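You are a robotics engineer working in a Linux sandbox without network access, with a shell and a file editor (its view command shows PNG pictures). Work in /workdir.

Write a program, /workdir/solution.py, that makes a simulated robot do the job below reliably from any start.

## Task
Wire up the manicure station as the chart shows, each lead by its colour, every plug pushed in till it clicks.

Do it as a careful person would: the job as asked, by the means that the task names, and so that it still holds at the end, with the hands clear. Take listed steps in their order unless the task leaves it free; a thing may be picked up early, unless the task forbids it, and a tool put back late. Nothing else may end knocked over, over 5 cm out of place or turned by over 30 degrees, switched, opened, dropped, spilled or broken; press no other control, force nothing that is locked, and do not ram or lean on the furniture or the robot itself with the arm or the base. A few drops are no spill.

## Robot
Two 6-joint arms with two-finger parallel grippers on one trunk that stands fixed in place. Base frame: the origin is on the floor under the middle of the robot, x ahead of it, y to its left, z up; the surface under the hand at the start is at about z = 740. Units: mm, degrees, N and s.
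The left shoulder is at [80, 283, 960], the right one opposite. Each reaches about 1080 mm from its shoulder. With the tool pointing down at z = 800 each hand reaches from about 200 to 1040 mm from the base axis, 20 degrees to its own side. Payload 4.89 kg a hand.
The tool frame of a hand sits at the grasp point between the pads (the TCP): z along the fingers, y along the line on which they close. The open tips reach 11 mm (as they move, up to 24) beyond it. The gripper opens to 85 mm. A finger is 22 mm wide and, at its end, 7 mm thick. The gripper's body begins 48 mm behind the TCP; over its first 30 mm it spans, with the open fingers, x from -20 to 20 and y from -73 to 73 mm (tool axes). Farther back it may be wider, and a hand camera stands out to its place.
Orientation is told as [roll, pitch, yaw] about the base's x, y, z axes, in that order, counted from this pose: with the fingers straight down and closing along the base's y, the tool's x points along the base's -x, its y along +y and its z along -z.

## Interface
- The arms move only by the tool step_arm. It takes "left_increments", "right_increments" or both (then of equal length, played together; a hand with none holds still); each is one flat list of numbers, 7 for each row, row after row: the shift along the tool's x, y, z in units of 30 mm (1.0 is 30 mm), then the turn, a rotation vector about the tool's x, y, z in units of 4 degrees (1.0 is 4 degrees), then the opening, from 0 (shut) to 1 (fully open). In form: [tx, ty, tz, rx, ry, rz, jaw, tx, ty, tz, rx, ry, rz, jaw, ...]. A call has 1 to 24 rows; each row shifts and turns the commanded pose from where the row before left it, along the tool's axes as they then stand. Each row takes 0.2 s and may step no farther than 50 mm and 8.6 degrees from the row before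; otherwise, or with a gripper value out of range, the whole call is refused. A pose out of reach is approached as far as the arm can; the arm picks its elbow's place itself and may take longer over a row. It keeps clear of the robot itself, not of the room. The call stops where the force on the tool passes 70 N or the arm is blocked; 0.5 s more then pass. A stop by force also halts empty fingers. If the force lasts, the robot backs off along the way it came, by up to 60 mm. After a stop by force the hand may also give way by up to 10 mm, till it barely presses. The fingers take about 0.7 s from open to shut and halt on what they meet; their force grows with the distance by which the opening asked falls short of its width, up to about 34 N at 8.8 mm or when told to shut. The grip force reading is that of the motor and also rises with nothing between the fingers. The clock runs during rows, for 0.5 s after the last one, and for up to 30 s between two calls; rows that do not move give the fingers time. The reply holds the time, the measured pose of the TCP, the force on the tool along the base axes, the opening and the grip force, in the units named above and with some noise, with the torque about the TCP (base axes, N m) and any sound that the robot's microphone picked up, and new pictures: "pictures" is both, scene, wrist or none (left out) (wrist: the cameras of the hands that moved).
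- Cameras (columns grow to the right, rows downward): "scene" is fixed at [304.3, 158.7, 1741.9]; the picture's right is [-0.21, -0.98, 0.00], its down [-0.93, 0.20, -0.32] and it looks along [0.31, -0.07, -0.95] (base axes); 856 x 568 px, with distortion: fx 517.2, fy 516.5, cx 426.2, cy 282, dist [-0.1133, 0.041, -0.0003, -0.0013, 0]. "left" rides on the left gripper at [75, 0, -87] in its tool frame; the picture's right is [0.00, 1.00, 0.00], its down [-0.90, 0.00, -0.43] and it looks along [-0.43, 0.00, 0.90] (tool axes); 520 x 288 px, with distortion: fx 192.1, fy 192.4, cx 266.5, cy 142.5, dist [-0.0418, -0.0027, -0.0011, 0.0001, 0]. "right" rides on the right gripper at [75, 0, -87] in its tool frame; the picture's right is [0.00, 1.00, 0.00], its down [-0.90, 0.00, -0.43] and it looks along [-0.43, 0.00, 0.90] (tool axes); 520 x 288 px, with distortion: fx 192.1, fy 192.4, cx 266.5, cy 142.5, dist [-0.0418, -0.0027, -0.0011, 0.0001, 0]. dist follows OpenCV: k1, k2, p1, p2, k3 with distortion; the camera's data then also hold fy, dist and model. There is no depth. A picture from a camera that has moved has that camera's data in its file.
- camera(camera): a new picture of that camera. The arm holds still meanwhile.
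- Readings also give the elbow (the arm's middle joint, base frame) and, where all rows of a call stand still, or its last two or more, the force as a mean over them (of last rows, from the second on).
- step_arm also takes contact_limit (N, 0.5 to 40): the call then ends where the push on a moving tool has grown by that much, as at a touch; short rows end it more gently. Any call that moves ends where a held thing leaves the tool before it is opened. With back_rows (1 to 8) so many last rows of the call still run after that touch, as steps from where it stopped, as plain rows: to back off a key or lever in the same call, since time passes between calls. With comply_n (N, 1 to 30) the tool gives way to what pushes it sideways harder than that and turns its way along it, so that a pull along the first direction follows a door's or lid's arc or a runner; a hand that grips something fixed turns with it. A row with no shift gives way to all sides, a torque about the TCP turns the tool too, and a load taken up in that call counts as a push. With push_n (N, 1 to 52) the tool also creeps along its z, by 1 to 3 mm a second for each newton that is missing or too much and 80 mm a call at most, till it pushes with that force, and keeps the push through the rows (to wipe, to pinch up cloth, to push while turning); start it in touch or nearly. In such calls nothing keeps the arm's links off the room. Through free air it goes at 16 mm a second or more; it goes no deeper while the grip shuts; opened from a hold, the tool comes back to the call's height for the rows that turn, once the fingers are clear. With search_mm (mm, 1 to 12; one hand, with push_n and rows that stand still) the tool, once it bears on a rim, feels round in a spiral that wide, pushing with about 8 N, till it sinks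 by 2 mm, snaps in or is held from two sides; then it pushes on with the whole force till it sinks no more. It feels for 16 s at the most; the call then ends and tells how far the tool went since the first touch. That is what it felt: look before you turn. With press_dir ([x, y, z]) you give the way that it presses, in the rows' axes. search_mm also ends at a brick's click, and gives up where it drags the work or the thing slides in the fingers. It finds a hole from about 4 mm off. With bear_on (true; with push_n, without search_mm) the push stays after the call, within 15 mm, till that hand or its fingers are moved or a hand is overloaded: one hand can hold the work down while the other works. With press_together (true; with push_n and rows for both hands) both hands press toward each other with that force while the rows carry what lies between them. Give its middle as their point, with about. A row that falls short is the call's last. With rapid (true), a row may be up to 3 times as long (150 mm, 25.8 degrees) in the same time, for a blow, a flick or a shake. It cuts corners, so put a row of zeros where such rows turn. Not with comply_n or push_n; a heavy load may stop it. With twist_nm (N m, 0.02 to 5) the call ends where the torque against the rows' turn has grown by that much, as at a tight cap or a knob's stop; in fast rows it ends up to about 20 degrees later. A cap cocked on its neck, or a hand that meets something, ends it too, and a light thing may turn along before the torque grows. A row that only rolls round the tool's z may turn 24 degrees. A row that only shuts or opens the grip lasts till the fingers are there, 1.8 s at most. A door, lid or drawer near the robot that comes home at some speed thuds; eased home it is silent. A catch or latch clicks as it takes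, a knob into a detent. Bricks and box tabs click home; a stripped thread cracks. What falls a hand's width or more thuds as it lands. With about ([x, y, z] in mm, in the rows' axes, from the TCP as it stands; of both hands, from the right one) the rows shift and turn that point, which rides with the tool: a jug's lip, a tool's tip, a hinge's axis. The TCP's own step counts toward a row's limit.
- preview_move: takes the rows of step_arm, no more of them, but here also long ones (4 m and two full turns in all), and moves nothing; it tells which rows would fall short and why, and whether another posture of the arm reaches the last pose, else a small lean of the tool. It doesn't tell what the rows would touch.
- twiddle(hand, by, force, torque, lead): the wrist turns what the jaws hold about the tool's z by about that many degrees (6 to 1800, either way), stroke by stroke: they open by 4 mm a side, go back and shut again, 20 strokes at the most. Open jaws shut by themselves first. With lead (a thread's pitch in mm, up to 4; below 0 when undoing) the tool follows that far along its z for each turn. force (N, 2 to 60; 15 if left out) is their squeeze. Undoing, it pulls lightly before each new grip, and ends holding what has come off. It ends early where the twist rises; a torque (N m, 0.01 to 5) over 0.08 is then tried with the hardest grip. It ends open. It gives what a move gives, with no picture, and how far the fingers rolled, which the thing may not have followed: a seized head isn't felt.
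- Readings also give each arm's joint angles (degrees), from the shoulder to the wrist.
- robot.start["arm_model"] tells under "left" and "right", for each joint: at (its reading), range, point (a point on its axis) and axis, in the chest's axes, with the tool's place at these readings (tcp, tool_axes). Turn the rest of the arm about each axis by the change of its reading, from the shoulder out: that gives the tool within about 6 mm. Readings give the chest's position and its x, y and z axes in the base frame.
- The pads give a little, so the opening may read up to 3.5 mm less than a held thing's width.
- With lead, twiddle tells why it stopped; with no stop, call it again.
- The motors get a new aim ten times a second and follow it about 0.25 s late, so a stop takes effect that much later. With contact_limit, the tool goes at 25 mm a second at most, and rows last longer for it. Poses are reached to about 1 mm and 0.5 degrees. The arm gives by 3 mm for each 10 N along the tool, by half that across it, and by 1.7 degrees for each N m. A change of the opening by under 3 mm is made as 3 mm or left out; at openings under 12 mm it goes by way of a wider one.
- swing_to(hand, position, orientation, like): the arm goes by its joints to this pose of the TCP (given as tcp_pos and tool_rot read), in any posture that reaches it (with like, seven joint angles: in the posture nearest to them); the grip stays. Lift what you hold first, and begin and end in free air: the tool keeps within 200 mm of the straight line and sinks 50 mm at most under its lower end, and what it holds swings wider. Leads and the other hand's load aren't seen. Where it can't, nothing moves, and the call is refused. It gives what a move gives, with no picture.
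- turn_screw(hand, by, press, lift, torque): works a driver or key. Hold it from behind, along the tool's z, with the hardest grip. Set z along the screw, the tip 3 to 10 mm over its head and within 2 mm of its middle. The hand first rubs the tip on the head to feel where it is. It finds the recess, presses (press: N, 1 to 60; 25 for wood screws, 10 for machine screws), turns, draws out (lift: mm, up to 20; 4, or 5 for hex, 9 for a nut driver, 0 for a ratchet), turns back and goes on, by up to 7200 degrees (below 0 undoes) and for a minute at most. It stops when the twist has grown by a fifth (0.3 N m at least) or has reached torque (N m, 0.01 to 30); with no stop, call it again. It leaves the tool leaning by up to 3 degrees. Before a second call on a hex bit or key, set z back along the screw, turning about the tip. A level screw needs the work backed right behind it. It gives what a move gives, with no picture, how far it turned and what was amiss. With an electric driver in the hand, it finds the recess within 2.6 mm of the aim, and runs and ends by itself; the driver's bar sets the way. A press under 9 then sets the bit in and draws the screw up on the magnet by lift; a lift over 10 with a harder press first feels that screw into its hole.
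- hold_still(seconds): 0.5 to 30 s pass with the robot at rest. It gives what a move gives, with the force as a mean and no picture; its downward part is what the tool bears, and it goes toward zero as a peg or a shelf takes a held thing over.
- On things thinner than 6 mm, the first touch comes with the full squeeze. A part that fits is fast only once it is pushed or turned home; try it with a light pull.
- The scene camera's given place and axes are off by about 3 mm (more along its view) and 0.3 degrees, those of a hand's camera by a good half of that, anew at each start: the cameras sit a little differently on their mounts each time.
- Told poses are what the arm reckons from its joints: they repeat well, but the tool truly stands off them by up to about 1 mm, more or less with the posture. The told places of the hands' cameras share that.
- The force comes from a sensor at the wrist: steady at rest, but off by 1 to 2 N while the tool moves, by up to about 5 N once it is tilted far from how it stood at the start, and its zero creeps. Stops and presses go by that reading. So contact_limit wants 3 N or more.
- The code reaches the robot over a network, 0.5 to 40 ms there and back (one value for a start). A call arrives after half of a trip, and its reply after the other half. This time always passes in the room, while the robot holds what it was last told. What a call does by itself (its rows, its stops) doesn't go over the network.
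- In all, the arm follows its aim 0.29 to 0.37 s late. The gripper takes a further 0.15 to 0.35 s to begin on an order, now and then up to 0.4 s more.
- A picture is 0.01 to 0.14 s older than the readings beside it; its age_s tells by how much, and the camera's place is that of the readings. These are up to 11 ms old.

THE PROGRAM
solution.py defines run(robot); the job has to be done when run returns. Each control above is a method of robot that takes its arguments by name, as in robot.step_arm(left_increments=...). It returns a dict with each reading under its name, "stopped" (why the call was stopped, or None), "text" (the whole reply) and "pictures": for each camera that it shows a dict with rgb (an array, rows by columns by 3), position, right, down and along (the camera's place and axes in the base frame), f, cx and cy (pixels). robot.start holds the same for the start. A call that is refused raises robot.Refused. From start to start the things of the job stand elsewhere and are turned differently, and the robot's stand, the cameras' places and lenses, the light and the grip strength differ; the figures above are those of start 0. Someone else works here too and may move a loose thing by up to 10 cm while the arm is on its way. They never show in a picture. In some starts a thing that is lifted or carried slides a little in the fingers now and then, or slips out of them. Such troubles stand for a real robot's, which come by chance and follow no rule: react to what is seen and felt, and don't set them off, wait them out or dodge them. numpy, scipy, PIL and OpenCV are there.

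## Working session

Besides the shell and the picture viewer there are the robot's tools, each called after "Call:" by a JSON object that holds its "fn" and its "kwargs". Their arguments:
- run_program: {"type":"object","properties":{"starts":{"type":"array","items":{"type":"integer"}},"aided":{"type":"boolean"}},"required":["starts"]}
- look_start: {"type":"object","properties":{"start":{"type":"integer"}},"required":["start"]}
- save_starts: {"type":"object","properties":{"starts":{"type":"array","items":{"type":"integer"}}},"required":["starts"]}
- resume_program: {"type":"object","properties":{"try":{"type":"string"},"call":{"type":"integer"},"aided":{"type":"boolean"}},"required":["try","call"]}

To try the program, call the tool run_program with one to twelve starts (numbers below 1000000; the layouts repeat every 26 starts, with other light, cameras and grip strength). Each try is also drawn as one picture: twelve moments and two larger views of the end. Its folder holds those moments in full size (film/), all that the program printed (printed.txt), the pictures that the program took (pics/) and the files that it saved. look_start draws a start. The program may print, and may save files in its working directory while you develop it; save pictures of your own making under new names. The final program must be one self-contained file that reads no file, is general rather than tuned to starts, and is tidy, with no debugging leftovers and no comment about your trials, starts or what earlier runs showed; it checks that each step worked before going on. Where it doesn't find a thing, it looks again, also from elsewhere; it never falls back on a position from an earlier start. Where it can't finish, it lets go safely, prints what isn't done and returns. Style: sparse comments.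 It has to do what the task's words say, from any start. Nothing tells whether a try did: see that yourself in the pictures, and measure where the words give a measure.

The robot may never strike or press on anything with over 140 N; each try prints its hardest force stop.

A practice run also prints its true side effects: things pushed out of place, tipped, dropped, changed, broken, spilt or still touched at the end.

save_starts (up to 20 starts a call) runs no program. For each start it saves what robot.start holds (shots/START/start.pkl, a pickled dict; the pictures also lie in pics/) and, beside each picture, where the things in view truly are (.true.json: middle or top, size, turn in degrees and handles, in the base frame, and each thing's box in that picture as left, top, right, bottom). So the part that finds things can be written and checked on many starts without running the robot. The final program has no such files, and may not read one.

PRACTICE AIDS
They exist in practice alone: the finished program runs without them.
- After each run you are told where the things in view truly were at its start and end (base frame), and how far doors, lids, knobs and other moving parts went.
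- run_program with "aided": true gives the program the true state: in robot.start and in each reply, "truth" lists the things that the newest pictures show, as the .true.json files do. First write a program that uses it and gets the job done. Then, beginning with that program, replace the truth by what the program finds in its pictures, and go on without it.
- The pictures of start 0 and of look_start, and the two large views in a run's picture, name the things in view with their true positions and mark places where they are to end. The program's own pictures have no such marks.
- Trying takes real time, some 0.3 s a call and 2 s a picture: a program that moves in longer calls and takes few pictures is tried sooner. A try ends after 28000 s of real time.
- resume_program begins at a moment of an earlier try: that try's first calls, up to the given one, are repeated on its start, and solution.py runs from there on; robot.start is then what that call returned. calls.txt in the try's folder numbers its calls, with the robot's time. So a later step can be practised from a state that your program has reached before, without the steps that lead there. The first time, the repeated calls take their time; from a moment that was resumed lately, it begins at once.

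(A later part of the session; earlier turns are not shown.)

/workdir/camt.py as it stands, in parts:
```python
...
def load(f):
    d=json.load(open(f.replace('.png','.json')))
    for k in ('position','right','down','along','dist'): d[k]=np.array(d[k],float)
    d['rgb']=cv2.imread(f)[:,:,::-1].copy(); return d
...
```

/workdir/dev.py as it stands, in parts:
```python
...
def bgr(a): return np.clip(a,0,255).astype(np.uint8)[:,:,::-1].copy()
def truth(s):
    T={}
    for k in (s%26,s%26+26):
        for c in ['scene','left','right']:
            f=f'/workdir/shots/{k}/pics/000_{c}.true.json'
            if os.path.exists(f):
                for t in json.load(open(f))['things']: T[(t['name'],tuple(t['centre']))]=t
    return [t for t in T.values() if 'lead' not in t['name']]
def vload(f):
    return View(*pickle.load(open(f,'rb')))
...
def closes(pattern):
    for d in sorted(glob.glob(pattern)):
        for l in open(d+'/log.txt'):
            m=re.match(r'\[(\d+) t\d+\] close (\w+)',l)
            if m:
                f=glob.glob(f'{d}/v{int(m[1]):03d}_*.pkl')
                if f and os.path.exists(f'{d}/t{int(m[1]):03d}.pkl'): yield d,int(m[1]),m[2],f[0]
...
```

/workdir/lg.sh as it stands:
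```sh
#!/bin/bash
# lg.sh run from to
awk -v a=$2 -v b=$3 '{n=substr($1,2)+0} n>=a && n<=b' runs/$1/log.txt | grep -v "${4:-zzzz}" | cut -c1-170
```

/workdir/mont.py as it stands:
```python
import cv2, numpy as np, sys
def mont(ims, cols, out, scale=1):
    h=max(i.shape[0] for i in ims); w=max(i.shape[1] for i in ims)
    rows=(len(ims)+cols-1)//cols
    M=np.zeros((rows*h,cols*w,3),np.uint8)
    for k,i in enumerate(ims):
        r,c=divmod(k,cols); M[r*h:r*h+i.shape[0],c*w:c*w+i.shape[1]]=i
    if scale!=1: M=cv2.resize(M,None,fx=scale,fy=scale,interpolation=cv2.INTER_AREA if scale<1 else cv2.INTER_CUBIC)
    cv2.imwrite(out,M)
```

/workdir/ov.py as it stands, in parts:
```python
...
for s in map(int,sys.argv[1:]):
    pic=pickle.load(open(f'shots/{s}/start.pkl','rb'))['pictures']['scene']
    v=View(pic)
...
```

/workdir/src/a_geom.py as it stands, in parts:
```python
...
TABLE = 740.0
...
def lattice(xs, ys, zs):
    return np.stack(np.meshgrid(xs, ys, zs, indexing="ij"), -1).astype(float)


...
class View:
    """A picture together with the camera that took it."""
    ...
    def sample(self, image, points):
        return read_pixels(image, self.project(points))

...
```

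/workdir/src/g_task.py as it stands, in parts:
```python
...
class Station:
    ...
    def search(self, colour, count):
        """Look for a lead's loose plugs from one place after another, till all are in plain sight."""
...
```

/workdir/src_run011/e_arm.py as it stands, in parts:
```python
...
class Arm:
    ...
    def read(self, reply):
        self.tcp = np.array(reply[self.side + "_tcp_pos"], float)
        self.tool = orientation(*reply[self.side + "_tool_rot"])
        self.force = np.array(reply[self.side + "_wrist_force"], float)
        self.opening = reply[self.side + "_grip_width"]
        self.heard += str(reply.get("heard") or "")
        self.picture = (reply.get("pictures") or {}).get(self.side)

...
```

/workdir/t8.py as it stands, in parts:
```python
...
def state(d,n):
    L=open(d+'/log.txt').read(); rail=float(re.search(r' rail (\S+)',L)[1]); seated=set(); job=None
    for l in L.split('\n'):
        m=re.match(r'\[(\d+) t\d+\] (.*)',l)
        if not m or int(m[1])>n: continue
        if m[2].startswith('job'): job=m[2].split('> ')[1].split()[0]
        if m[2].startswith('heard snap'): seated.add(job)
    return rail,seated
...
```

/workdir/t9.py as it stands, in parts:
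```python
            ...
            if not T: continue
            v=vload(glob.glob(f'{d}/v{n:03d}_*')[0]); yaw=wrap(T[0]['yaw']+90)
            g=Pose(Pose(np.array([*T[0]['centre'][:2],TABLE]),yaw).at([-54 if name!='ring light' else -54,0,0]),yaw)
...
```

Call:
{"fn": "run_program", "kwargs": {"starts": [0,5,7,10,11,16,17,19,20,21,22,25], "aided": true}}

```text
start 0: the program ran to its end; ended at 552 s after 374 calls; force stops 0; side effects: none; picture: runs/012_start0/film.png
truly, at the start (base frame, mm): purple lead middle [502.0, 138.0, 743.0]; purple plug middle [593.0, 213.0, 746.0], turned -70.0 degrees; purple plug middle [620.0, 138.0, 746.0], turned -70.0 degrees; yellow lead middle [465.0, 298.0, 742.0]; yellow plug middle [565.0, 361.0, 746.0], turned -78.0 degrees; yellow plug middle [582.0, 283.0, 746.0], turned -78.0 degrees; green lead middle [466.0, 9.0, 742.0]; green plug middle [579.0, 38.0, 747.0], turned -96.0 degrees; green plug middle [575.0, -42.0, 746.0], turned -96.0 degrees; red lead middle [561.0, 15.0, 743.0]; red plug middle [676.0, 44.0, 746.0], turned -96.0 degrees; red plug middle [668.0, -35.0, 746.0], turned -95.0 degrees; blue lead middle [525.0, -191.0, 743.0]; blue plug middle [651.0, -171.0, 746.0], turned -99.0 degrees; blue plug middle [639.0, -250.0, 746.0], turned -99.0 degrees; drill unit middle [795.0, -193.0, 770.0], turned -96.0 degrees
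truly, at the end (base frame, mm): purple lead middle [632.0, 244.0, 753.0]; purple plug middle [736.0, 338.0, 769.0], turned -90.0 degrees; purple plug middle [737.0, 147.0, 770.0], turned -90.0 degrees; yellow lead middle [628.0, 169.0, 754.0]; yellow plug middle [737.0, 245.0, 770.0], turned -90.0 degrees; yellow plug middle [736.0, 107.0, 770.0], turned -91.0 degrees; green lead middle [628.0, 5.0, 754.0]; green plug middle [737.0, 66.0, 770.0], turned -90.0 degrees; green plug middle [736.0, -65.0, 770.0], turned -90.0 degrees; red lead middle [632.0, -70.0, 755.0]; red plug middle [737.0, 26.0, 770.0], turned -90.0 degrees; red plug middle [736.0, -170.0, 770.0], turned -92.0 degrees; blue lead middle [627.0, -284.0, 754.0]; blue plug middle [747.0, -226.0, 770.0], turned -90.0 degrees; blue plug middle [747.0, -337.0, 770.0], turned -90.0 degrees; desk ring light middle [806.0, 245.0, 861.0], turned -90.0 degrees
setbacks 0 draws 4 calls 374 sim 552.3 real 727

start 5: the program ran to its end; ended at 957 s after 624 calls; force stops 0; side effects: none; picture: runs/012_start5/film.png
truly, at the start (base frame, mm): purple lead middle [597.0, 189.0, 743.0]; purple plug middle [716.0, 202.0, 746.0], turned -103.0 degrees; purple plug middle [695.0, 125.0, 747.0], turned -103.0 degrees; yellow lead middle [614.0, 315.0, 743.0]; yellow plug middle [722.0, 363.0, 746.0], turned -86.0 degrees; yellow plug middle [727.0, 283.0, 746.0], turned -86.0 degrees; green lead middle [626.0, -45.0, 743.0]; green plug middle [743.0, -55.0, 746.0], turned -115.0 degrees; green plug middle [710.0, -127.0, 746.0], turned -115.0 degrees; red lead middle [696.0, 98.0, 743.0]; red plug middle [806.0, 139.0, 746.0], turned -89.0 degrees; red plug middle [807.0, 59.0,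 746.0], turned -90.0 degrees; blue lead middle [635.0, -207.0, 743.0]; blue plug middle [761.0, -227.0, 746.0], turned -117.0 degrees; blue plug middle [725.0, -298.0, 746.0], turned -117.0 degrees; polish shaker middle [872.0, -67.0, 781.0], turned -92.0 degrees
truly, at the end (base frame, mm): purple lead middle [711.0, 223.0, 750.0]; purple plug middle [836.0, 350.0, 770.0], turned -88.0 degrees; purple plug middle [718.0, 34.0, 749.0], turned -141.0 degrees; yellow lead middle [727.0, 172.0, 754.0]; yellow plug middle [836.0, 245.0, 770.0], turned -90.0 degrees; yellow plug middle [835.0, 109.0, 770.0], turned -90.0 degrees; green lead middle [729.0, -10.0, 756.0]; green plug middle [836.0, 69.0, 770.0], turned -89.0 degrees; green plug middle [836.0, -68.0, 770.0], turned -90.0 degrees; red lead middle [742.0, -35.0, 757.0]; red plug middle [836.0, 30.0, 770.0], turned -92.0 degrees; red plug middle [837.0, -161.0, 770.0], turned -92.0 degrees; blue lead middle [727.0, -276.0, 754.0]; blue plug middle [847.0, -218.0, 770.0], turned -90.0 degrees; blue plug middle [847.0, -330.0, 770.0], turned -90.0 degrees; desk ring light middle [906.0, 245.0, 861.0], turned -90.0 degrees
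Not done: the purple lead to LAMP on the power hub
setbacks 16 draws 17 calls 624 sim 957.0 real 1267

start 7: the program ran to its end; ended at 450 s after 323 calls; force stops 0; side effects: none; picture: runs/012_start7/film.png
truly, at the start (base frame, mm): purple lead middle [700.0, 206.0, 743.0]; purple plug middle [818.0, 200.0, 746.0], turned -113.0 degrees; purple plug middle [787.0, 126.0, 746.0], turned -113.0 degrees; yellow lead middle [722.0, 329.0, 743.0]; yellow plug middle [838.0, 353.0, 746.0], turned -98.0 degrees; yellow plug middle [827.0, 274.0, 746.0], turned -98.0 degrees; green lead middle [733.0, -84.0, 744.0]; green plug middle [851.0, -81.0, 746.0], turned -108.0 degrees; green plug middle [826.0, -157.0, 746.0], turned -107.0 degrees; red lead middle [709.0, -37.0, 743.0]; red plug middle [785.0, 45.0, 746.0], turned -63.0 degrees; red plug middle [831.0, -19.0, 747.0], turned -68.0 degrees; blue lead middle [640.0, -332.0, 743.0]; blue plug middle [729.0, -241.0, 746.0], turned -63.0 degrees; blue plug middle [766.0, -312.0, 746.0], turned -63.0 degrees; foot pedal middle [942.0, -380.0, 768.0], turned -90.0 degrees
truly, at the end (base frame, mm): purple lead middle [783.0, 198.0, 754.0]; purple plug middle [886.0, 294.0, 770.0], turned -90.0 degrees; purple plug middle [886.0, 100.0, 770.0], turned -90.0 degrees; yellow lead middle [777.0, 122.0, 754.0]; yellow plug middle [886.0, 195.0, 770.0], turned -90.0 degrees; yellow plug middle [886.0, 60.0, 770.0], turned -90.0 degrees; green lead middle [778.0, -45.0, 753.0]; green plug middle [886.0, 20.0, 770.0], turned -90.0 degrees; green plug middle [887.0, -116.0, 770.0], turned -90.0 degrees; red lead middle [782.0, -123.0, 754.0]; red plug middle [885.0, -20.0, 770.0],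 turned -89.0 degrees; red plug middle [885.0, -217.0, 770.0], turned -90.0 degrees; blue lead middle [777.0, -330.0, 754.0]; blue plug middle [896.0, -273.0, 770.0], turned -90.0 degrees; blue plug middle [897.0, -380.0, 770.0], turned -90.0 degrees
setbacks 0 draws 1 calls 323 sim 450.3 real 593

start 10: the program ran to its end; ended at 950 s after 575 calls; force stops 0; side effects: none; picture: runs/012_start10/film.png
truly, at the start (base frame, mm): purple lead middle [691.0, 140.0, 743.0]; purple plug middle [780.0, 218.0, 746.0], turned -68.0 degrees; purple plug middle [809.0, 144.0, 746.0], turned -68.0 degrees; yellow lead middle [688.0, 394.0, 743.0]; yellow plug middle [804.0, 374.0, 746.0], turned -120.0 degrees; yellow plug middle [765.0, 304.0, 746.0], turned -120.0 degrees; green lead middle [617.0, -88.0, 742.0]; green plug middle [716.0, -23.0, 746.0], turned -77.0 degrees; green plug middle [735.0, -101.0, 746.0], turned -77.0 degrees; red lead middle [666.0, 22.0, 743.0]; red plug middle [770.0, 80.0, 746.0], turned -81.0 degrees; red plug middle [783.0, 1.0, 746.0], turned -81.0 degrees; blue lead middle [647.0, -211.0, 743.0]; blue plug middle [769.0, -172.0, 746.0], turned -91.0 degrees; blue plug middle [768.0, -252.0, 746.0], turned -91.0 degrees; foot pedal middle [931.0, -365.0, 768.0], turned -91.0 degrees
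truly, at the end (base frame, mm): purple lead middle [782.0, 193.0, 754.0]; purple plug middle [887.0, 287.0, 770.0], turned -90.0 degrees; purple plug middle [886.0, 96.0, 770.0], turned -90.0 degrees; yellow lead middle [778.0, 119.0, 754.0]; yellow plug middle [887.0, 195.0, 770.0], turned -90.0 degrees; yellow plug middle [886.0, 56.0, 770.0], turned -91.0 degrees; green lead middle [690.0, 9.0, 745.0]; green plug middle [886.0, 15.0, 770.0], turned -90.0 degrees; green plug middle [592.0, -21.0, 635.0], turned -168.0 degrees; red lead middle [782.0, -125.0, 753.0]; red plug middle [886.0, -25.0, 770.0], turned -89.0 degrees; red plug middle [886.0, -218.0, 770.0], turned -93.0 degrees; blue lead middle [776.0, -325.0, 754.0]; blue plug middle [896.0, -275.0, 770.0], turned -90.0 degrees; blue plug middle [896.0, -365.0, 770.0], turned -90.0 degrees
Not done: the green lead to POWER on the polish shaker
setbacks 16 draws 1 calls 575 sim 950.4 real 998

start 11: the program ran to its end; ended at 995 s after 632 calls; force stops 0; side effects: none; picture: runs/012_start11/film.png
truly, at the start (base frame, mm): purple lead middle [519.0, -5.0, 742.0]; purple plug middle [629.0, 37.0, 746.0], turned -88.0 degrees; purple plug middle [631.0, -43.0, 746.0], turned -89.0 degrees; yellow lead middle [584.0, 204.0, 743.0]; yellow plug middle [691.0, 254.0, 746.0], turned -84.0 degrees; yellow plug middle [699.0, 175.0, 746.0], turned -84.0 degrees; green lead middle [613.0, -209.0, 743.0]; green plug middle [724.0, -169.0, 746.0], turned -90.0 degrees; green plug middle [725.0, -249.0, 746.0], turned -90.0 degrees; red lead middle [584.0, 20.0, 744.0]; red plug middle [671.0, 101.0, 746.0], turned -68.0 degrees; red plug middle [702.0, 27.0, 746.0], turned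 -67.0 degrees; blue lead middle [601.0, -396.0, 743.0]; blue plug middle [691.0, -304.0, 746.0], turned -63.0 degrees; blue plug middle [728.0, -375.0, 746.0], turned -63.0 degrees; polish shaker middle [849.0, -165.0, 781.0], turned -95.0 degrees
truly, at the end (base frame, mm): purple lead middle [687.0, 161.0, 755.0]; purple plug middle [785.0, 270.0, 770.0], turned -89.0 degrees; purple plug middle [787.0, 43.0, 770.0], turned -90.0 degrees; yellow lead middle [678.0, 72.0, 753.0]; yellow plug middle [786.0, 145.0, 770.0], turned -90.0 degrees; yellow plug middle [787.0, 3.0, 770.0], turned -90.0 degrees; green lead middle [648.0, -193.0, 748.0]; green plug middle [786.0, -168.0, 770.0], turned -91.0 degrees; green plug middle [725.0, -249.0, 746.0], turned -90.0 degrees; red lead middle [682.0, -174.0, 754.0]; red plug middle [787.0, -77.0, 770.0], turned -91.0 degrees; red plug middle [787.0, -259.0, 770.0], turned -90.0 degrees; blue lead middle [676.0, -371.0, 754.0]; blue plug middle [797.0, -315.0, 770.0], turned -90.0 degrees; blue plug middle [796.0, -423.0, 770.0], turned -90.0 degrees; mini curing lamp middle [856.0, 318.0, 778.0], turned -90.0 degrees
Not done: the green lead to SHAKER on the power hub
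setbacks 16 draws 1 calls 632 sim 994.5 real 1016

start 16: the program ran to its end; ended at 648 s after 429 calls; force stops 0; side effects: none; picture: runs/012_start16/film.png
truly, at the start (base frame, mm): purple lead middle [679.0, 148.0, 744.0]; purple plug middle [795.0, 170.0, 746.0], turned -99.0 degrees; purple plug middle [783.0, 91.0, 746.0], turned -99.0 degrees; yellow lead middle [626.0, 239.0, 743.0]; yellow plug middle [743.0, 251.0, 746.0], turned -102.0 degrees; yellow plug middle [723.0, 166.0, 746.0], turned -106.0 degrees; green lead middle [644.0, -260.0, 743.0]; green plug middle [725.0, -174.0, 746.0], turned -64.0 degrees; green plug middle [760.0, -245.0, 746.0], turned -63.0 degrees; red lead middle [662.0, 30.0, 743.0]; red plug middle [778.0, 52.0, 746.0], turned -99.0 degrees; red plug middle [765.0, -27.0, 746.0], turned -99.0 degrees; blue lead middle [601.0, -353.0, 744.0]; blue plug middle [728.0, -332.0, 747.0], turned -99.0 degrees; blue plug middle [715.0, -411.0, 746.0], turned -99.0 degrees; drill unit middle [888.0, -308.0, 770.0], turned -92.0 degrees
truly, at the end (base frame, mm): purple lead middle [731.0, 143.0, 755.0]; purple plug middle [835.0, 238.0, 770.0], turned -91.0 degrees; purple plug middle [836.0, 49.0, 770.0], turned -90.0 degrees; yellow lead middle [728.0, 75.0, 753.0]; yellow plug middle [836.0, 145.0, 770.0], turned -90.0 degrees; yellow plug middle [837.0, 9.0, 770.0], turned -90.0 degrees; green lead middle [736.0, -122.0, 754.0]; green plug middle [836.0, -31.0, 770.0], turned -89.0 degrees; green plug middle [836.0, -156.0, 770.0], turned -89.0 degrees; red lead middle [738.0, -162.0, 753.0]; red plug middle [837.0, -71.0, 770.0], turned -90.0 degrees; red plug middle [837.0, -281.0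, 770.0], turned -91.0 degrees; blue lead middle [726.0, -391.0, 754.0]; blue plug middle [846.0, -337.0, 770.0], turned -90.0 degrees; blue plug middle [846.0, -442.0, 770.0], turned -90.0 degrees; mini curing lamp middle [906.0, 285.0, 778.0], turned -90.0 degrees
setbacks 0 draws 6 calls 429 sim 647.8 real 882

start 17: the program ran to its end; ended at 529 s after 346 calls; force stops 0; side effects: none; picture: runs/012_start17/film.png
truly, at the start (base frame, mm): purple lead middle [611.0, 270.0, 743.0]; purple plug middle [727.0, 295.0, 746.0], turned -98.0 degrees; purple plug middle [716.0, 215.0, 746.0], turned -98.0 degrees; yellow lead middle [660.0, 419.0, 743.0]; yellow plug middle [769.0, 466.0, 746.0], turned -86.0 degrees; yellow plug middle [774.0, 386.0, 746.0], turned -86.0 degrees; green lead middle [647.0, -54.0, 743.0]; green plug middle [753.0, -1.0, 746.0], turned -83.0 degrees; green plug middle [762.0, -80.0, 746.0], turned -83.0 degrees; red lead middle [667.0, 167.0, 743.0]; red plug middle [783.0, 205.0, 746.0], turned -96.0 degrees; red plug middle [774.0, 126.0, 746.0], turned -96.0 degrees; blue lead middle [609.0, -238.0, 743.0]; blue plug middle [722.0, -179.0, 746.0], turned -80.0 degrees; blue plug middle [736.0, -258.0, 746.0], turned -80.0 degrees; desk ring light middle [905.0, 295.0, 861.0], turned -90.0 degrees
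truly, at the end (base frame, mm): purple lead middle [735.0, 302.0, 754.0]; purple plug middle [837.0, 406.0, 770.0], turned -89.0 degrees; purple plug middle [837.0, 196.0, 770.0], turned -90.0 degrees; yellow lead middle [727.0, 219.0, 754.0]; yellow plug middle [836.0, 295.0, 770.0], turned -90.0 degrees; yellow plug middle [836.0, 156.0, 770.0], turned -90.0 degrees; green lead middle [735.0, 20.0, 756.0]; green plug middle [837.0, 115.0, 770.0], turned -89.0 degrees; green plug middle [836.0, -23.0, 770.0], turned -89.0 degrees; red lead middle [733.0, -16.0, 753.0]; red plug middle [836.0, 76.0, 770.0], turned -91.0 degrees; red plug middle [837.0, -117.0, 770.0], turned -91.0 degrees; blue lead middle [726.0, -225.0, 754.0]; blue plug middle [846.0, -173.0, 770.0], turned -90.0 degrees; blue plug middle [846.0, -272.0, 770.0], turned -90.0 degrees; desk ring light middle [906.0, 295.0, 861.0], turned -90.0 degrees
setbacks 0 draws 2 calls 346 sim 529.3 real 705

start 19: the program ran to its end; ended at 582 s after 379 calls; force stops 0; side effects: none; picture: runs/012_start19/film.png
truly, at the start (base frame, mm): purple lead middle [732.0, 101.0, 743.0]; purple plug middle [850.0, 96.0, 746.0], turned -112.0 degrees; purple plug middle [820.0, 22.0, 746.0], turned -112.0 degrees; yellow lead middle [596.0, 171.0, 741.0]; yellow plug middle [709.0, 204.0, 746.0], turned -93.0 degrees; yellow plug middle [705.0, 124.0, 747.0], turned -93.0 degrees; green lead middle [719.0, -112.0, 743.0]; green plug middle [838.0, -105.0, 746.0], turned -108.0 degrees; green plug middle [812.0, -182.0, 746.0], turned -102.0 degrees; red lead middle [695.0, -82.0, 744.0]; red plug middle [810.0, -62.0, 746.0], turned -97.0 degrees; red plug middle [800.0, -138.0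, 746.0], turned -102.0 degrees; blue lead middle [679.0, -305.0, 743.0]; blue plug middle [796.0, -252.0, 746.0], turned -84.0 degrees; blue plug middle [804.0, -332.0, 746.0], turned -84.0 degrees; drill unit middle [947.0, -340.0, 770.0], turned -87.0 degrees
truly, at the end (base frame, mm): purple lead middle [781.0, 96.0, 754.0]; purple plug middle [886.0, 187.0, 770.0], turned -90.0 degrees; purple plug middle [886.0, 0.0, 770.0], turned -90.0 degrees; yellow lead middle [778.0, 19.0, 754.0]; yellow plug middle [886.0, 93.0, 770.0], turned -90.0 degrees; yellow plug middle [886.0, -40.0, 770.0], turned -90.0 degrees; green lead middle [781.0, -128.0, 753.0]; green plug middle [887.0, -80.0, 770.0], turned -89.0 degrees; green plug middle [885.0, -209.0, 770.0], turned -93.0 degrees; red lead middle [782.0, -215.0, 754.0]; red plug middle [886.0, -120.0, 770.0], turned -89.0 degrees; red plug middle [887.0, -310.0, 770.0], turned -91.0 degrees; blue lead middle [776.0, -422.0, 754.0]; blue plug middle [896.0, -366.0, 770.0], turned -90.0 degrees; blue plug middle [896.0, -474.0, 770.0], turned -90.0 degrees
setbacks 3 draws 3 calls 379 sim 581.8 real 753

start 20: the program ran to its end; ended at 526 s after 354 calls; force stops 0; side effects: none; picture: runs/012_start20/film.png
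truly, at the start (base frame, mm): purple lead middle [596.0, 220.0, 743.0]; purple plug middle [682.0, 300.0, 746.0], turned -67.0 degrees; purple plug middle [714.0, 226.0, 746.0], turned -67.0 degrees; yellow lead middle [613.0, 373.0, 743.0]; yellow plug middle [715.0, 432.0, 746.0], turned -80.0 degrees; yellow plug middle [730.0, 354.0, 746.0], turned -80.0 degrees; green lead middle [537.0, -6.0, 743.0]; green plug middle [655.0, 2.0, 746.0], turned -106.0 degrees; green plug middle [633.0, -75.0, 746.0], turned -106.0 degrees; red lead middle [605.0, 70.0, 743.0]; red plug middle [705.0, 98.0, 746.0], turned -79.0 degrees; red plug middle [721.0, 20.0, 746.0], turned -79.0 degrees; blue lead middle [576.0, -239.0, 743.0]; blue plug middle [685.0, -172.0, 746.0], turned -77.0 degrees; blue plug middle [704.0, -250.0, 746.0], turned -77.0 degrees; mini curing lamp middle [855.0, 435.0, 778.0], turned -90.0 degrees
truly, at the end (base frame, mm): purple lead middle [682.0, 296.0, 754.0]; purple plug middle [786.0, 388.0, 770.0], turned -90.0 degrees; purple plug middle [787.0, 199.0, 770.0], turned -89.0 degrees; yellow lead middle [677.0, 223.0, 754.0]; yellow plug middle [786.0, 295.0, 770.0], turned -90.0 degrees; yellow plug middle [786.0, 160.0, 770.0], turned -90.0 degrees; green lead middle [678.0, 56.0, 754.0]; green plug middle [787.0, 120.0, 770.0], turned -90.0 degrees; green plug middle [786.0, -18.0, 770.0], turned -91.0 degrees; red lead middle [683.0, 2.0, 754.0]; red plug middle [787.0, 79.0, 770.0], turned -89.0 degrees; red plug middle [787.0, -105.0, 770.0], turned -91.0 degrees; blue lead middle [676.0, -216.0, 754.0]; blue plug middle [796.0, -162.0, 770.0], turned -90.0 degrees; blue plug middle [796.0, -269.0, 770.0], turned -91.0 degrees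; desk ring light middle [856.0, 295.0, 861.0], turned -90.0 degrees
setbacks 1 draws 3 calls 354 sim 525.6 real 688

start 21: the program ran to its end; ended at 879 s after 558 calls; force stops 0; side effects: none; picture: runs/012_start21/film.png
truly, at the start (base frame, mm): purple lead middle [670.0, 72.0, 743.0]; purple plug middle [786.0, 95.0, 746.0], turned -99.0 degrees; purple plug middle [774.0, 15.0, 746.0], turned -99.0 degrees; yellow lead middle [632.0, 117.0, 744.0]; yellow plug middle [749.0, 134.0, 746.0], turned -101.0 degrees; yellow plug middle [734.0, 56.0, 746.0], turned -101.0 degrees; green lead middle [646.0, -282.0, 743.0]; green plug middle [750.0, -227.0, 746.0], turned -82.0 degrees; green plug middle [761.0, -307.0, 746.0], turned -82.0 degrees; red lead middle [644.0, -87.0, 743.0]; red plug middle [762.0, -99.0, 746.0], turned -116.0 degrees; red plug middle [727.0, -171.0, 746.0], turned -116.0 degrees; blue lead middle [573.0, -395.0, 742.0]; blue plug middle [697.0, -363.0, 746.0], turned -94.0 degrees; blue plug middle [692.0, -443.0, 746.0], turned -94.0 degrees; desk ring light middle [905.0, 95.0, 861.0], turned -90.0 degrees
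truly, at the end (base frame, mm): purple lead middle [733.0, 90.0, 754.0]; purple plug middle [835.0, 188.0, 770.0], turned -91.0 degrees; purple plug middle [837.0, -11.0, 770.0], turned -90.0 degrees; yellow lead middle [728.0, 22.0, 755.0]; yellow plug middle [836.0, 96.0, 770.0], turned -90.0 degrees; yellow plug middle [836.0, -51.0, 770.0], turned -90.0 degrees; green lead middle [702.0, -186.0, 748.0]; green plug middle [836.0, -92.0, 770.0], turned -88.0 degrees; green plug middle [765.0, -306.0, 746.0], turned -115.0 degrees; red lead middle [737.0, -212.0, 756.0]; red plug middle [836.0, -131.0, 770.0], turned -90.0 degrees; red plug middle [837.0, -330.0, 770.0], turned -91.0 degrees; blue lead middle [726.0, -432.0, 755.0]; blue plug middle [846.0, -386.0, 770.0], turned -90.0 degrees; blue plug middle [847.0, -472.0, 770.0], turned -90.0 degrees; mini curing lamp middle [906.0, 235.0, 778.0], turned -90.0 degrees
Not done: the green lead to POWER on the polish shaker
setbacks 16 draws 1 calls 558 sim 879.4 real 908

start 22: the program ran to its end; ended at 972 s after 610 calls; force stops 0; side effects: none; picture: runs/012_start22/film.png
truly, at the start (base frame, mm): purple lead middle [681.0, 128.0, 743.0]; purple plug middle [760.0, 212.0, 746.0], turned -63.0 degrees; purple plug middle [800.0, 145.0, 747.0], turned -65.0 degrees; yellow lead middle [691.0, 338.0, 743.0]; yellow plug middle [779.0, 417.0, 746.0], turned -68.0 degrees; yellow plug middle [809.0, 342.0, 746.0], turned -68.0 degrees; green lead middle [686.0, -151.0, 744.0]; green plug middle [778.0, -77.0, 746.0], turned -71.0 degrees; green plug middle [805.0, -153.0, 746.0], turned -71.0 degrees; red lead middle [718.0, 97.0, 744.0]; red plug middle [846.0, 93.0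, 746.0], turned -103.0 degrees; red plug middle [797.0, 18.0, 746.0], turned -113.0 degrees; blue lead middle [684.0, -215.0, 743.0]; blue plug middle [810.0, -200.0, 747.0], turned -103.0 degrees; blue plug middle [796.0, -279.0, 746.0], turned -101.0 degrees; foot pedal middle [934.0, -320.0, 768.0], turned -92.0 degrees
truly, at the end (base frame, mm): purple lead middle [791.0, 196.0, 756.0]; purple plug middle [887.0, 344.0, 770.0], turned -89.0 degrees; purple plug middle [850.0, 36.0, 750.0], turned -113.0 degrees; yellow lead middle [778.0, 171.0, 752.0]; yellow plug middle [887.0, 244.0, 770.0], turned -89.0 degrees; yellow plug middle [887.0, 110.0, 770.0], turned -90.0 degrees; green lead middle [809.0, -2.0, 760.0]; green plug middle [886.0, 70.0, 770.0], turned -88.0 degrees; green plug middle [886.0, -52.0, 770.0], turned -90.0 degrees; red lead middle [797.0, -28.0, 755.0]; red plug middle [887.0, 30.0, 770.0], turned -90.0 degrees; red plug middle [886.0, -155.0, 770.0], turned -93.0 degrees; blue lead middle [778.0, -268.0, 755.0]; blue plug middle [897.0, -212.0, 770.0], turned -90.0 degrees; blue plug middle [897.0, -320.0, 770.0], turned -90.0 degrees
Not done: the purple lead to LAMP on the power hub
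setbacks 16 draws 9 calls 610 sim 971.9 real 1214

start 25: the program ran to its end; ended at 789 s after 508 calls; force stops 0; side effects: none; picture: runs/012_start25/film.png
truly, at the start (base frame, mm): purple lead middle [480.0, 157.0, 743.0]; purple plug middle [596.0, 196.0, 746.0], turned -92.0 degrees; purple plug middle [587.0, 117.0, 747.0], turned -88.0 degrees; yellow lead middle [585.0, 338.0, 743.0]; yellow plug middle [697.0, 376.0, 746.0], turned -91.0 degrees; yellow plug middle [695.0, 296.0, 746.0], turned -91.0 degrees; green lead middle [462.0, 52.0, 744.0]; green plug middle [572.0, 85.0, 746.0], turned -98.0 degrees; green plug middle [572.0, 4.0, 747.0], turned -89.0 degrees; red lead middle [566.0, -16.0, 743.0]; red plug middle [652.0, 65.0, 746.0], turned -67.0 degrees; red plug middle [684.0, -9.0, 746.0], turned -67.0 degrees; blue lead middle [516.0, -171.0, 743.0]; blue plug middle [631.0, -113.0, 746.0], turned -81.0 degrees; blue plug middle [643.0, -192.0, 746.0], turned -81.0 degrees; drill unit middle [791.0, -142.0, 770.0], turned -94.0 degrees
truly, at the end (base frame, mm): purple lead middle [634.0, 299.0, 755.0]; purple plug middle [737.0, 388.0, 770.0], turned -89.0 degrees; purple plug middle [737.0, 198.0, 770.0], turned -90.0 degrees; yellow lead middle [628.0, 228.0, 753.0]; yellow plug middle [737.0, 295.0, 770.0], turned -90.0 degrees; yellow plug middle [736.0, 158.0, 770.0], turned -91.0 degrees; green lead middle [627.0, 58.0, 754.0]; green plug middle [736.0, 118.0, 770.0], turned -90.0 degrees; green plug middle [732.0, -11.0, 770.0], turned -94.0 degrees; red lead middle [632.0, -18.0, 753.0]; red plug middle [736.0, 78.0, 770.0], turned -89.0 degrees; red plug middle [737.0, -117.0, 770.0],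 turned -91.0 degrees; blue lead middle [627.0, -230.0, 754.0]; blue plug middle [747.0, -174.0, 770.0], turned -90.0 degrees; blue plug middle [747.0, -282.0, 770.0], turned -90.0 degrees; desk ring light middle [806.0, 295.0, 861.0], turned -90.0 degrees
setbacks 6 draws 9 calls 508 sim 789.0 real 1010
```

```bash
cd /workdir && cat > dv.py <<'E'
from dev import *
import sys
# plan views of the draw pictures with the plan; args: pattern [from to]
ims=[]
for d in sorted(glob.glob('runs/'+sys.argv[1])):
    L=open(d+'/log.txt').read(); rail=float(re.search(r' rail (\S+)',L)[1]); lines=L.split('\n')
    for i,l in enumerate(lines):
        m=re.match(r'\[(\d+) t\d+\] (draw (\w+) <(\S+),(\S+) (\S+) .*?\[(.*?)\] \S+ \[(.*?)\]|SETBACK there is no room)',l)
        if not m: continue
        n=int(m[1])
        if len(sys.argv)>2 and not int(sys.argv[2])<=n<=int(sys.argv[3]): continue
        v=vload(glob.glob(f'{d}/v{n:03d}_*')[0]); y0=v.tcp[1]; k=1.25
        pl=lattice(np.arange(rail+10,rail-330,-k),np.arange(y0+185,y0-185,-k),TABLE+3)[:,:,0]; im=bgr(v.sample(v.rgb,pl)*200/np.percentile(v.grey,80))
        px=lambda p:(int((y0+185-p[1])/k),int((rail+10-p[0])/k))
        if m[3]:
            g,r=(np.array(x.split(),float) for x in (m[7],m[8])); cv2.arrowedLine(im,px(g),px(r),(0,0,0),1,tipLength=.1); cv2.circle(im,px(g),4,(255,255,255))
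        nxt=[x for x in lines[i+1:i+7] if 'SETBACK' in x]
        cv2.putText(im,f'{d[9:]} {n} '+(nxt[0].split('SETBACK')[1][-22:] if nxt and m[3] else ''),(2,im.shape[0]-5),0,.4,(0,0,0)); ims.append(im)
mont(ims[:20],5,'v/a.png',1)
E
python dv.py 012_start5; grep -h SETBACK runs/012_start5/log.txt | cut -d' ' -f3- | uniq -c; for s in 10 11 21 22 25 19 20; do echo == $s;  grep -h SETBACK runs/012_start$s/log.txt | cut -d' ' -f3- | uniq -c; done
```

```text
     16 SETBACK the purple lead is caught
== 10
     16 SETBACK no loose green plug is in sight
== 11
     16 SETBACK no loose green plug is in sight
== 21
     16 SETBACK no loose green plug is in sight
== 22
      3 SETBACK something lies under the fingers
      3 SETBACK there is no room to take the green lead
      3 SETBACK there is no room to take the purple lead
      1 SETBACK there is no room to take the blue lead
      1 SETBACK the green lead is caught
      5 SETBACK there is no room to take the purple lead
== 25
      1 SETBACK something lies under the fingers
      2 SETBACK there is no room to take the green lead
      3 SETBACK there is no room to take the purple lead
== 19
      2 SETBACK the curing lamp is not where it was
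      1 SETBACK the green lead is caught
== 20
      1 SETBACK the green lead is caught
```

View /workdir/v/a.png

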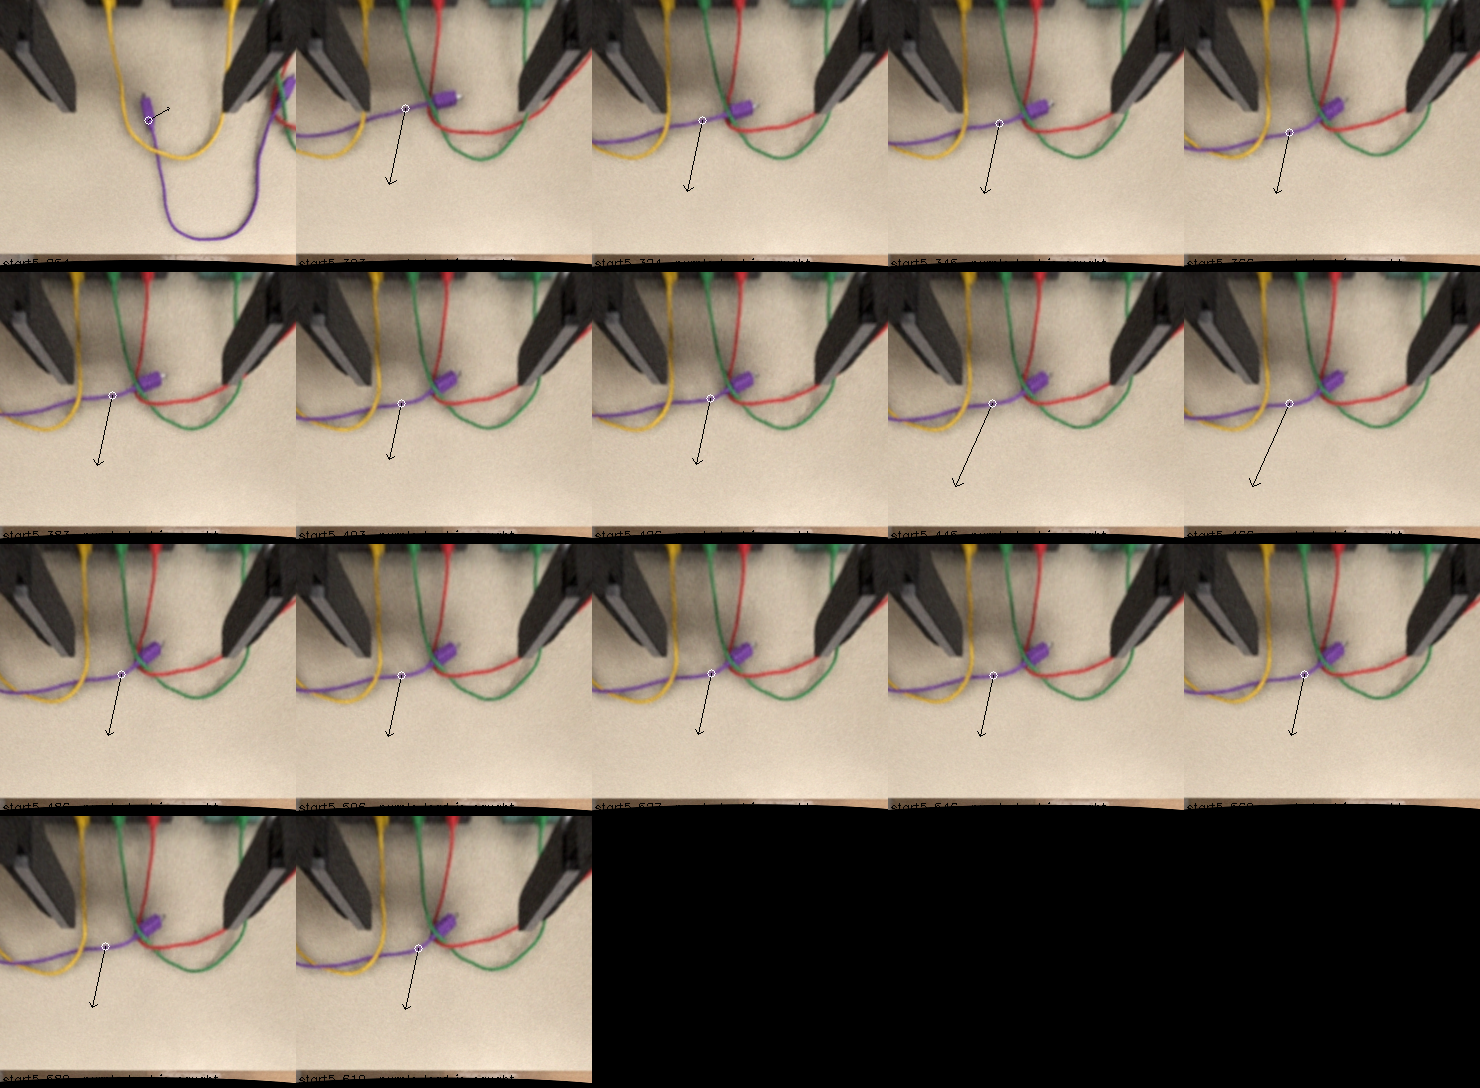

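```bash
cd /workdir && cat > sv.py <<'E'
from dev import *
import sys
# first search view of every round; args: pattern [from to]
ims=[]
for d in sorted(glob.glob('runs/'+sys.argv[1])):
    L=open(d+'/log.txt').read(); rail=float(re.search(r' rail (\S+)',L)[1]); lines=L.split('\n'); prev=False
    for i,l in enumerate(lines):
        m=re.match(r'\[(\d+) t\d+\] loose (\w+)',l); first=m and not prev; prev=bool(m)
        if not first: continue
        n=int(m[1])
        if len(sys.argv)>2 and not int(sys.argv[2])<=n<=int(sys.argv[3]): continue
        v=vload(glob.glob(f'{d}/v{n:03d}_*')[0]); y0=v.tcp[1]; k=1.7
        pl=lattice(np.arange(rail+10,rail-320,-k),np.arange(y0+315,y0-315,-k),TABLE+3)[:,:,0]; im=bgr(v.sample(v.rgb,pl)*200/np.percentile(v.grey,80))
        nxt=[x for x in lines[i:i+9] if ' job ' in x]
        cv2.putText(im,f'{d[9:]} {n} '+(nxt[0].split('> ')[1] if nxt else ''),(2,im.shape[0]-25),0,.4,(0,0,0)); ims.append(im)
mont(ims[:int(os.environ.get('N',20))],4,'v/a.png',1)
E
N=16 python sv.py 012_start22; cp v/a.png v/a1.png; N=8 python sv.py 012_start10; cp v/a.png v/a2.png;  python dv.py '012_start2[25]'
```

```text
(no output)
```

View /workdir/v/a1.png

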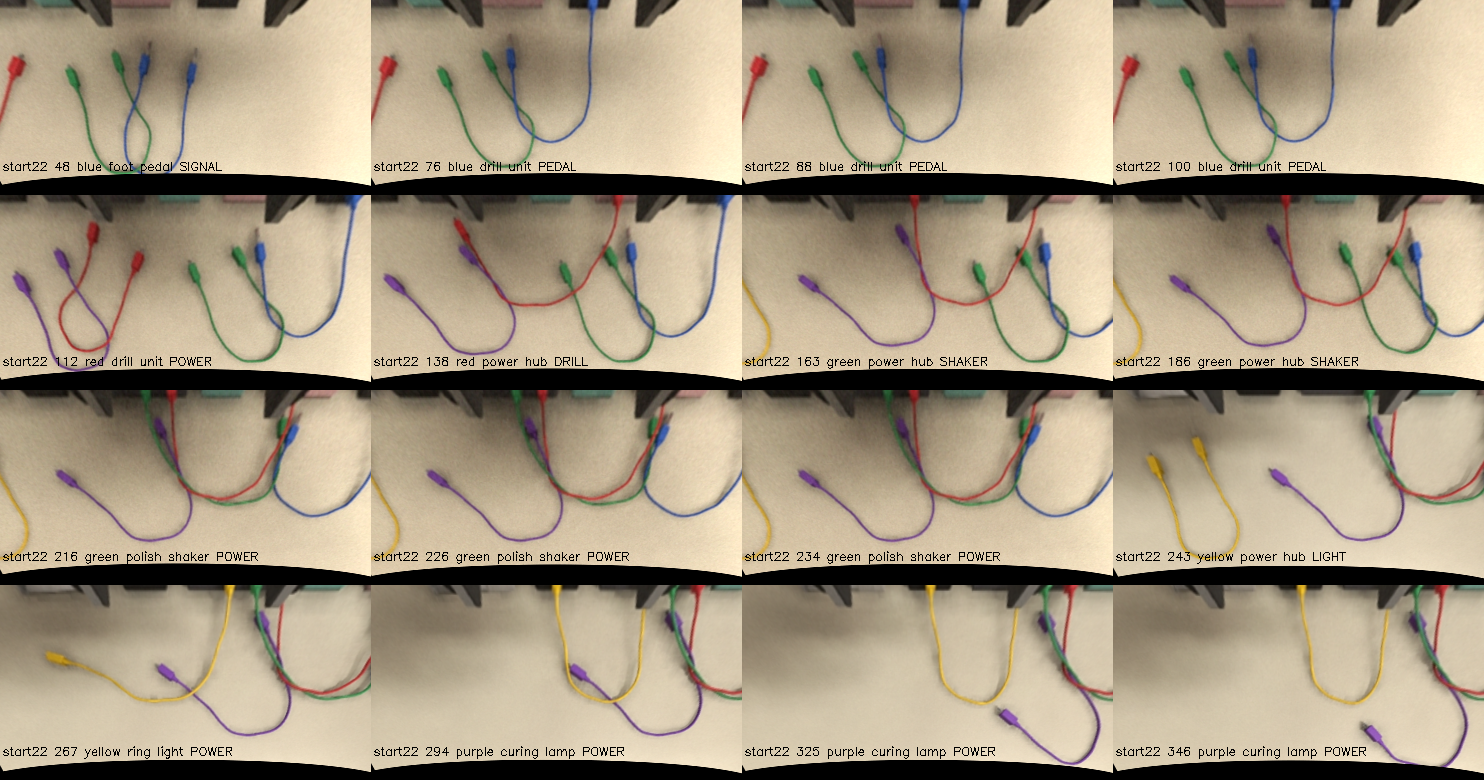

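View /workdir/v/a2.png

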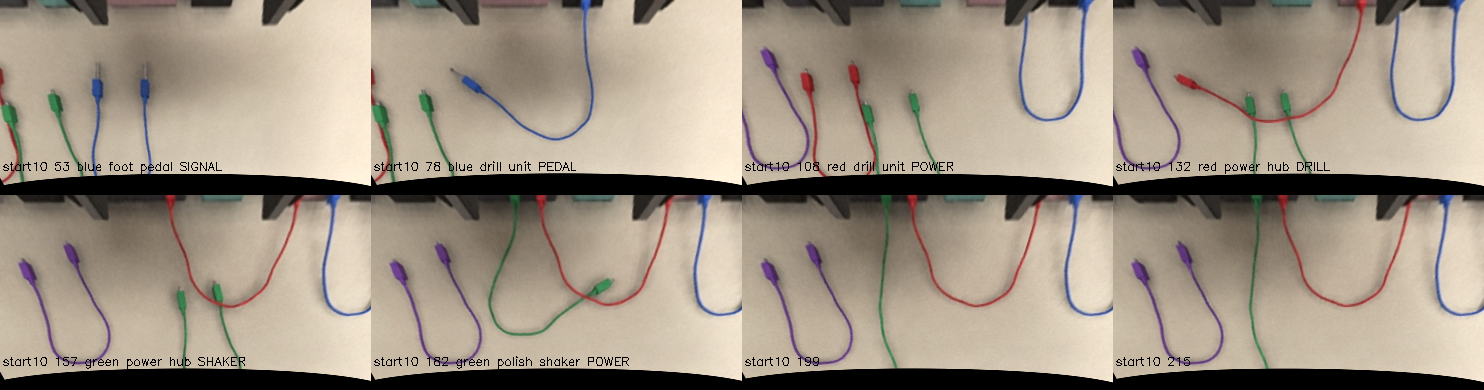

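```bash
cd /workdir && ./lg.sh 012_start22 76 112 "loose\|inspect" | head -24; ./lg.sh 012_start10 182 200 "loose\|inspect"; grep -n "gap green polish" -B12 runs/012_start25/log.txt | grep -v inspect | tail -8;  grep -n "job.*green polish" -A22 runs/012_start25/log.txt | tail -24 | cut -c1-120
cat > tb.py <<'E'
from dev import *
ims=[]
for s in range(26):
    v=View(pickle.load(open(f'shots/{s}/start.pkl','rb'))['pictures']['scene']); T=truth(s)
    lg=glob.glob(f'runs/01[012]_start{s}/log.txt')
    if not lg: continue
    L=open(lg[-1]).read(); m=re.search(r'device power hub <(\S+),(\S+)',L); fx,y0=round(float(m[1])/50)*50,float(m[2])
    pl=lattice(np.arange(fx+330,fx-380,-4),np.arange(y0+800,y0-800,-4),TABLE)[:,:,0]
    im=bgr(v.sample(v.rgb,pl)); cv2.putText(im,f'{s} {fx} {y0:.0f}',(5,15),0,.5,(0,255,255),1)
    for y in (500,-500): cv2.line(im,((800-y)//4,80),((800-y)//4,170),(0,0,255))
    ims.append(im)
mont(ims,4,'v/a.png',1)
E
python tb.py
```

```text
[76 t120] job <809.2,-189.3 6.5 s0.78> blue drill unit PEDAL
[79 t124] close blue <809.5,-188.9 4.6 s0.92>
[83 t130] stopped stopped in row 6 (right hand): the force on the tool changed by as much as was asked; the commanded pose now l
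[83 t130] down 30 [-0.4  0.3  4.3] [-0.7 -0.4 -1. ]
[86 t133] SETBACK something lies under the fingers
[88 t136] job <809.7,-188.0 9.0 s0.80> blue drill unit PEDAL
[91 t141] close blue <809.9,-188.0 6.0 s0.94>
[92 t142] draw blue <809.9,-188.0 6.0 s0.94> [ 800.4 -189.   767.2] 6 [ 785.4 -215.   767.2] 6 30
[95 t148] stopped stopped in row 6 (right hand): the force on the tool changed by as much as was asked; the commanded pose now l
[95 t148] down 30 [ 0.2 -0.2  4.1] [ 0.3 -1.2 -0.7]
[98 t151] SETBACK something lies under the fingers
[100 t154] job <810.0,-187.8 8.5 s0.79> blue drill unit PEDAL
[103 t159] close blue <810.7,-187.8 6.3 s0.94>
[106 t163] stopped stopped in row 6 (right hand): the force on the tool changed by as much as was asked; the commanded pose now l
[106 t163] down 30 [ 0.3 -0.1  4.3] [-1.7 -0.6 -0.3]
[109 t167] SETBACK something lies under the fingers
[112 t171] job <796.3,18.0 -20.9 s0.79> red drill unit POWER
[182 t264] job <751.6,-124.6 -56.7 s0.78> green polish shaker POWER
[185 t270] close green <751.8,-124.5 -58.3 s0.89>
[186 t272] draw green <751.8,-124.5 -58.3 s0.89> [712.4 -64.3 764.6] -55 [612.6 -85.5 764.6] -7 15
[190 t279] down 15 [-0.2 -0.2  0.2] [-0.2  0.3  0.1]
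[191 t280] shut 3.2
[197 t291] heard thud
232-[491 t763] push [-2.3 -0.   0.2] [-15.2   1.5   1. ] snap
234-[497 t770] gap purple curing lamp POWER 2.2 0.99
236-[499 t773] gap yellow ring light POWER -0.2 0.87
238-[501 t776] gap red power hub DRILL 1.9 0.99
239-[501 t776] gap green power hub SHAKER 1.8 0.98
240-[501 t776] gap yellow power hub LIGHT 1.5 0.95
241-[501 t776] gap purple power hub LAMP 0.0 0.97
243:[503 t781] gap green polish shaker POWER 0.5 0.89
79-[176 t258] loose green [<572.0,85.0 -7.1 s0.84>, <535.5,18.4 -3.7 s0.83>]
80:[176 t258] job <535.5,18.4 -3.7 s0.83> green polish shaker POWER
81-[178 t264] inspect polish shaker <751.3,-17.9 -0.1 s0.94>
82-[179 t266] close green <533.7,17.9 -3.6 s0.95>
83-[183 t272] down 30 [-0.2  0.2 -0.4] [-1.   0.2  0.1]
84-[184 t273] shut 12.8
85-[188 t280] seat green [ 0.6  0.5 -0.9] 0.93 12.8
86-[193 t286] push [-8.1  0.5  0.1] [-7.7 -0.2  2.7] 
87-[194 t287] heard snap
88-[194 t287] push [-2.8  0.5  0.4] [-12.1  -0.2   3.1] snap
89-[200 t296] loose green [<596.4,99.1 24.6 s0.75>]
90-[200 t296] job <596.4,99.1 24.6 s0.75> green power hub SHAKER
91-[202 t300] inspect power hub <753.4,138.3 0.2 s0.89>
92-[203 t302] close green <596.5,99.3 25.7 s0.82>
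93-[204 t304] draw green <596.5,99.3 25.7 s0.82> [564.4  83.1 764.6] 29 [470.5 103.  764.6] -9 15
94-[207 t310] stopped stopped in row 6 (left hand): the force on the tool changed by as much as was asked; the commanded
95-[207 t310] down 15 [0.5 0.1 3.2] [-0.1  0.   2.5]
96-[210 t313] SETBACK something lies under the fingers
97-[212 t316] loose green [<596.8,99.6 25.5 s0.74>]
98-[212 t316] job <596.8,99.6 25.5 s0.74> green power hub SHAKER
99-[214 t319] inspect power hub <752.9,138.3 0.1 s0.88>
100-[215 t321] close green <597.1,99.7 26.1 s0.82>
101-[216 t323] draw green <597.1,99.7 26.1 s0.82> [498.8  15.1 764.6] 86 [508.2 -74.4 764.6] 66 15
102-[220 t330] down 15 [-0.4  0.3 -0.1] [0.1 0.4 0.4]
```

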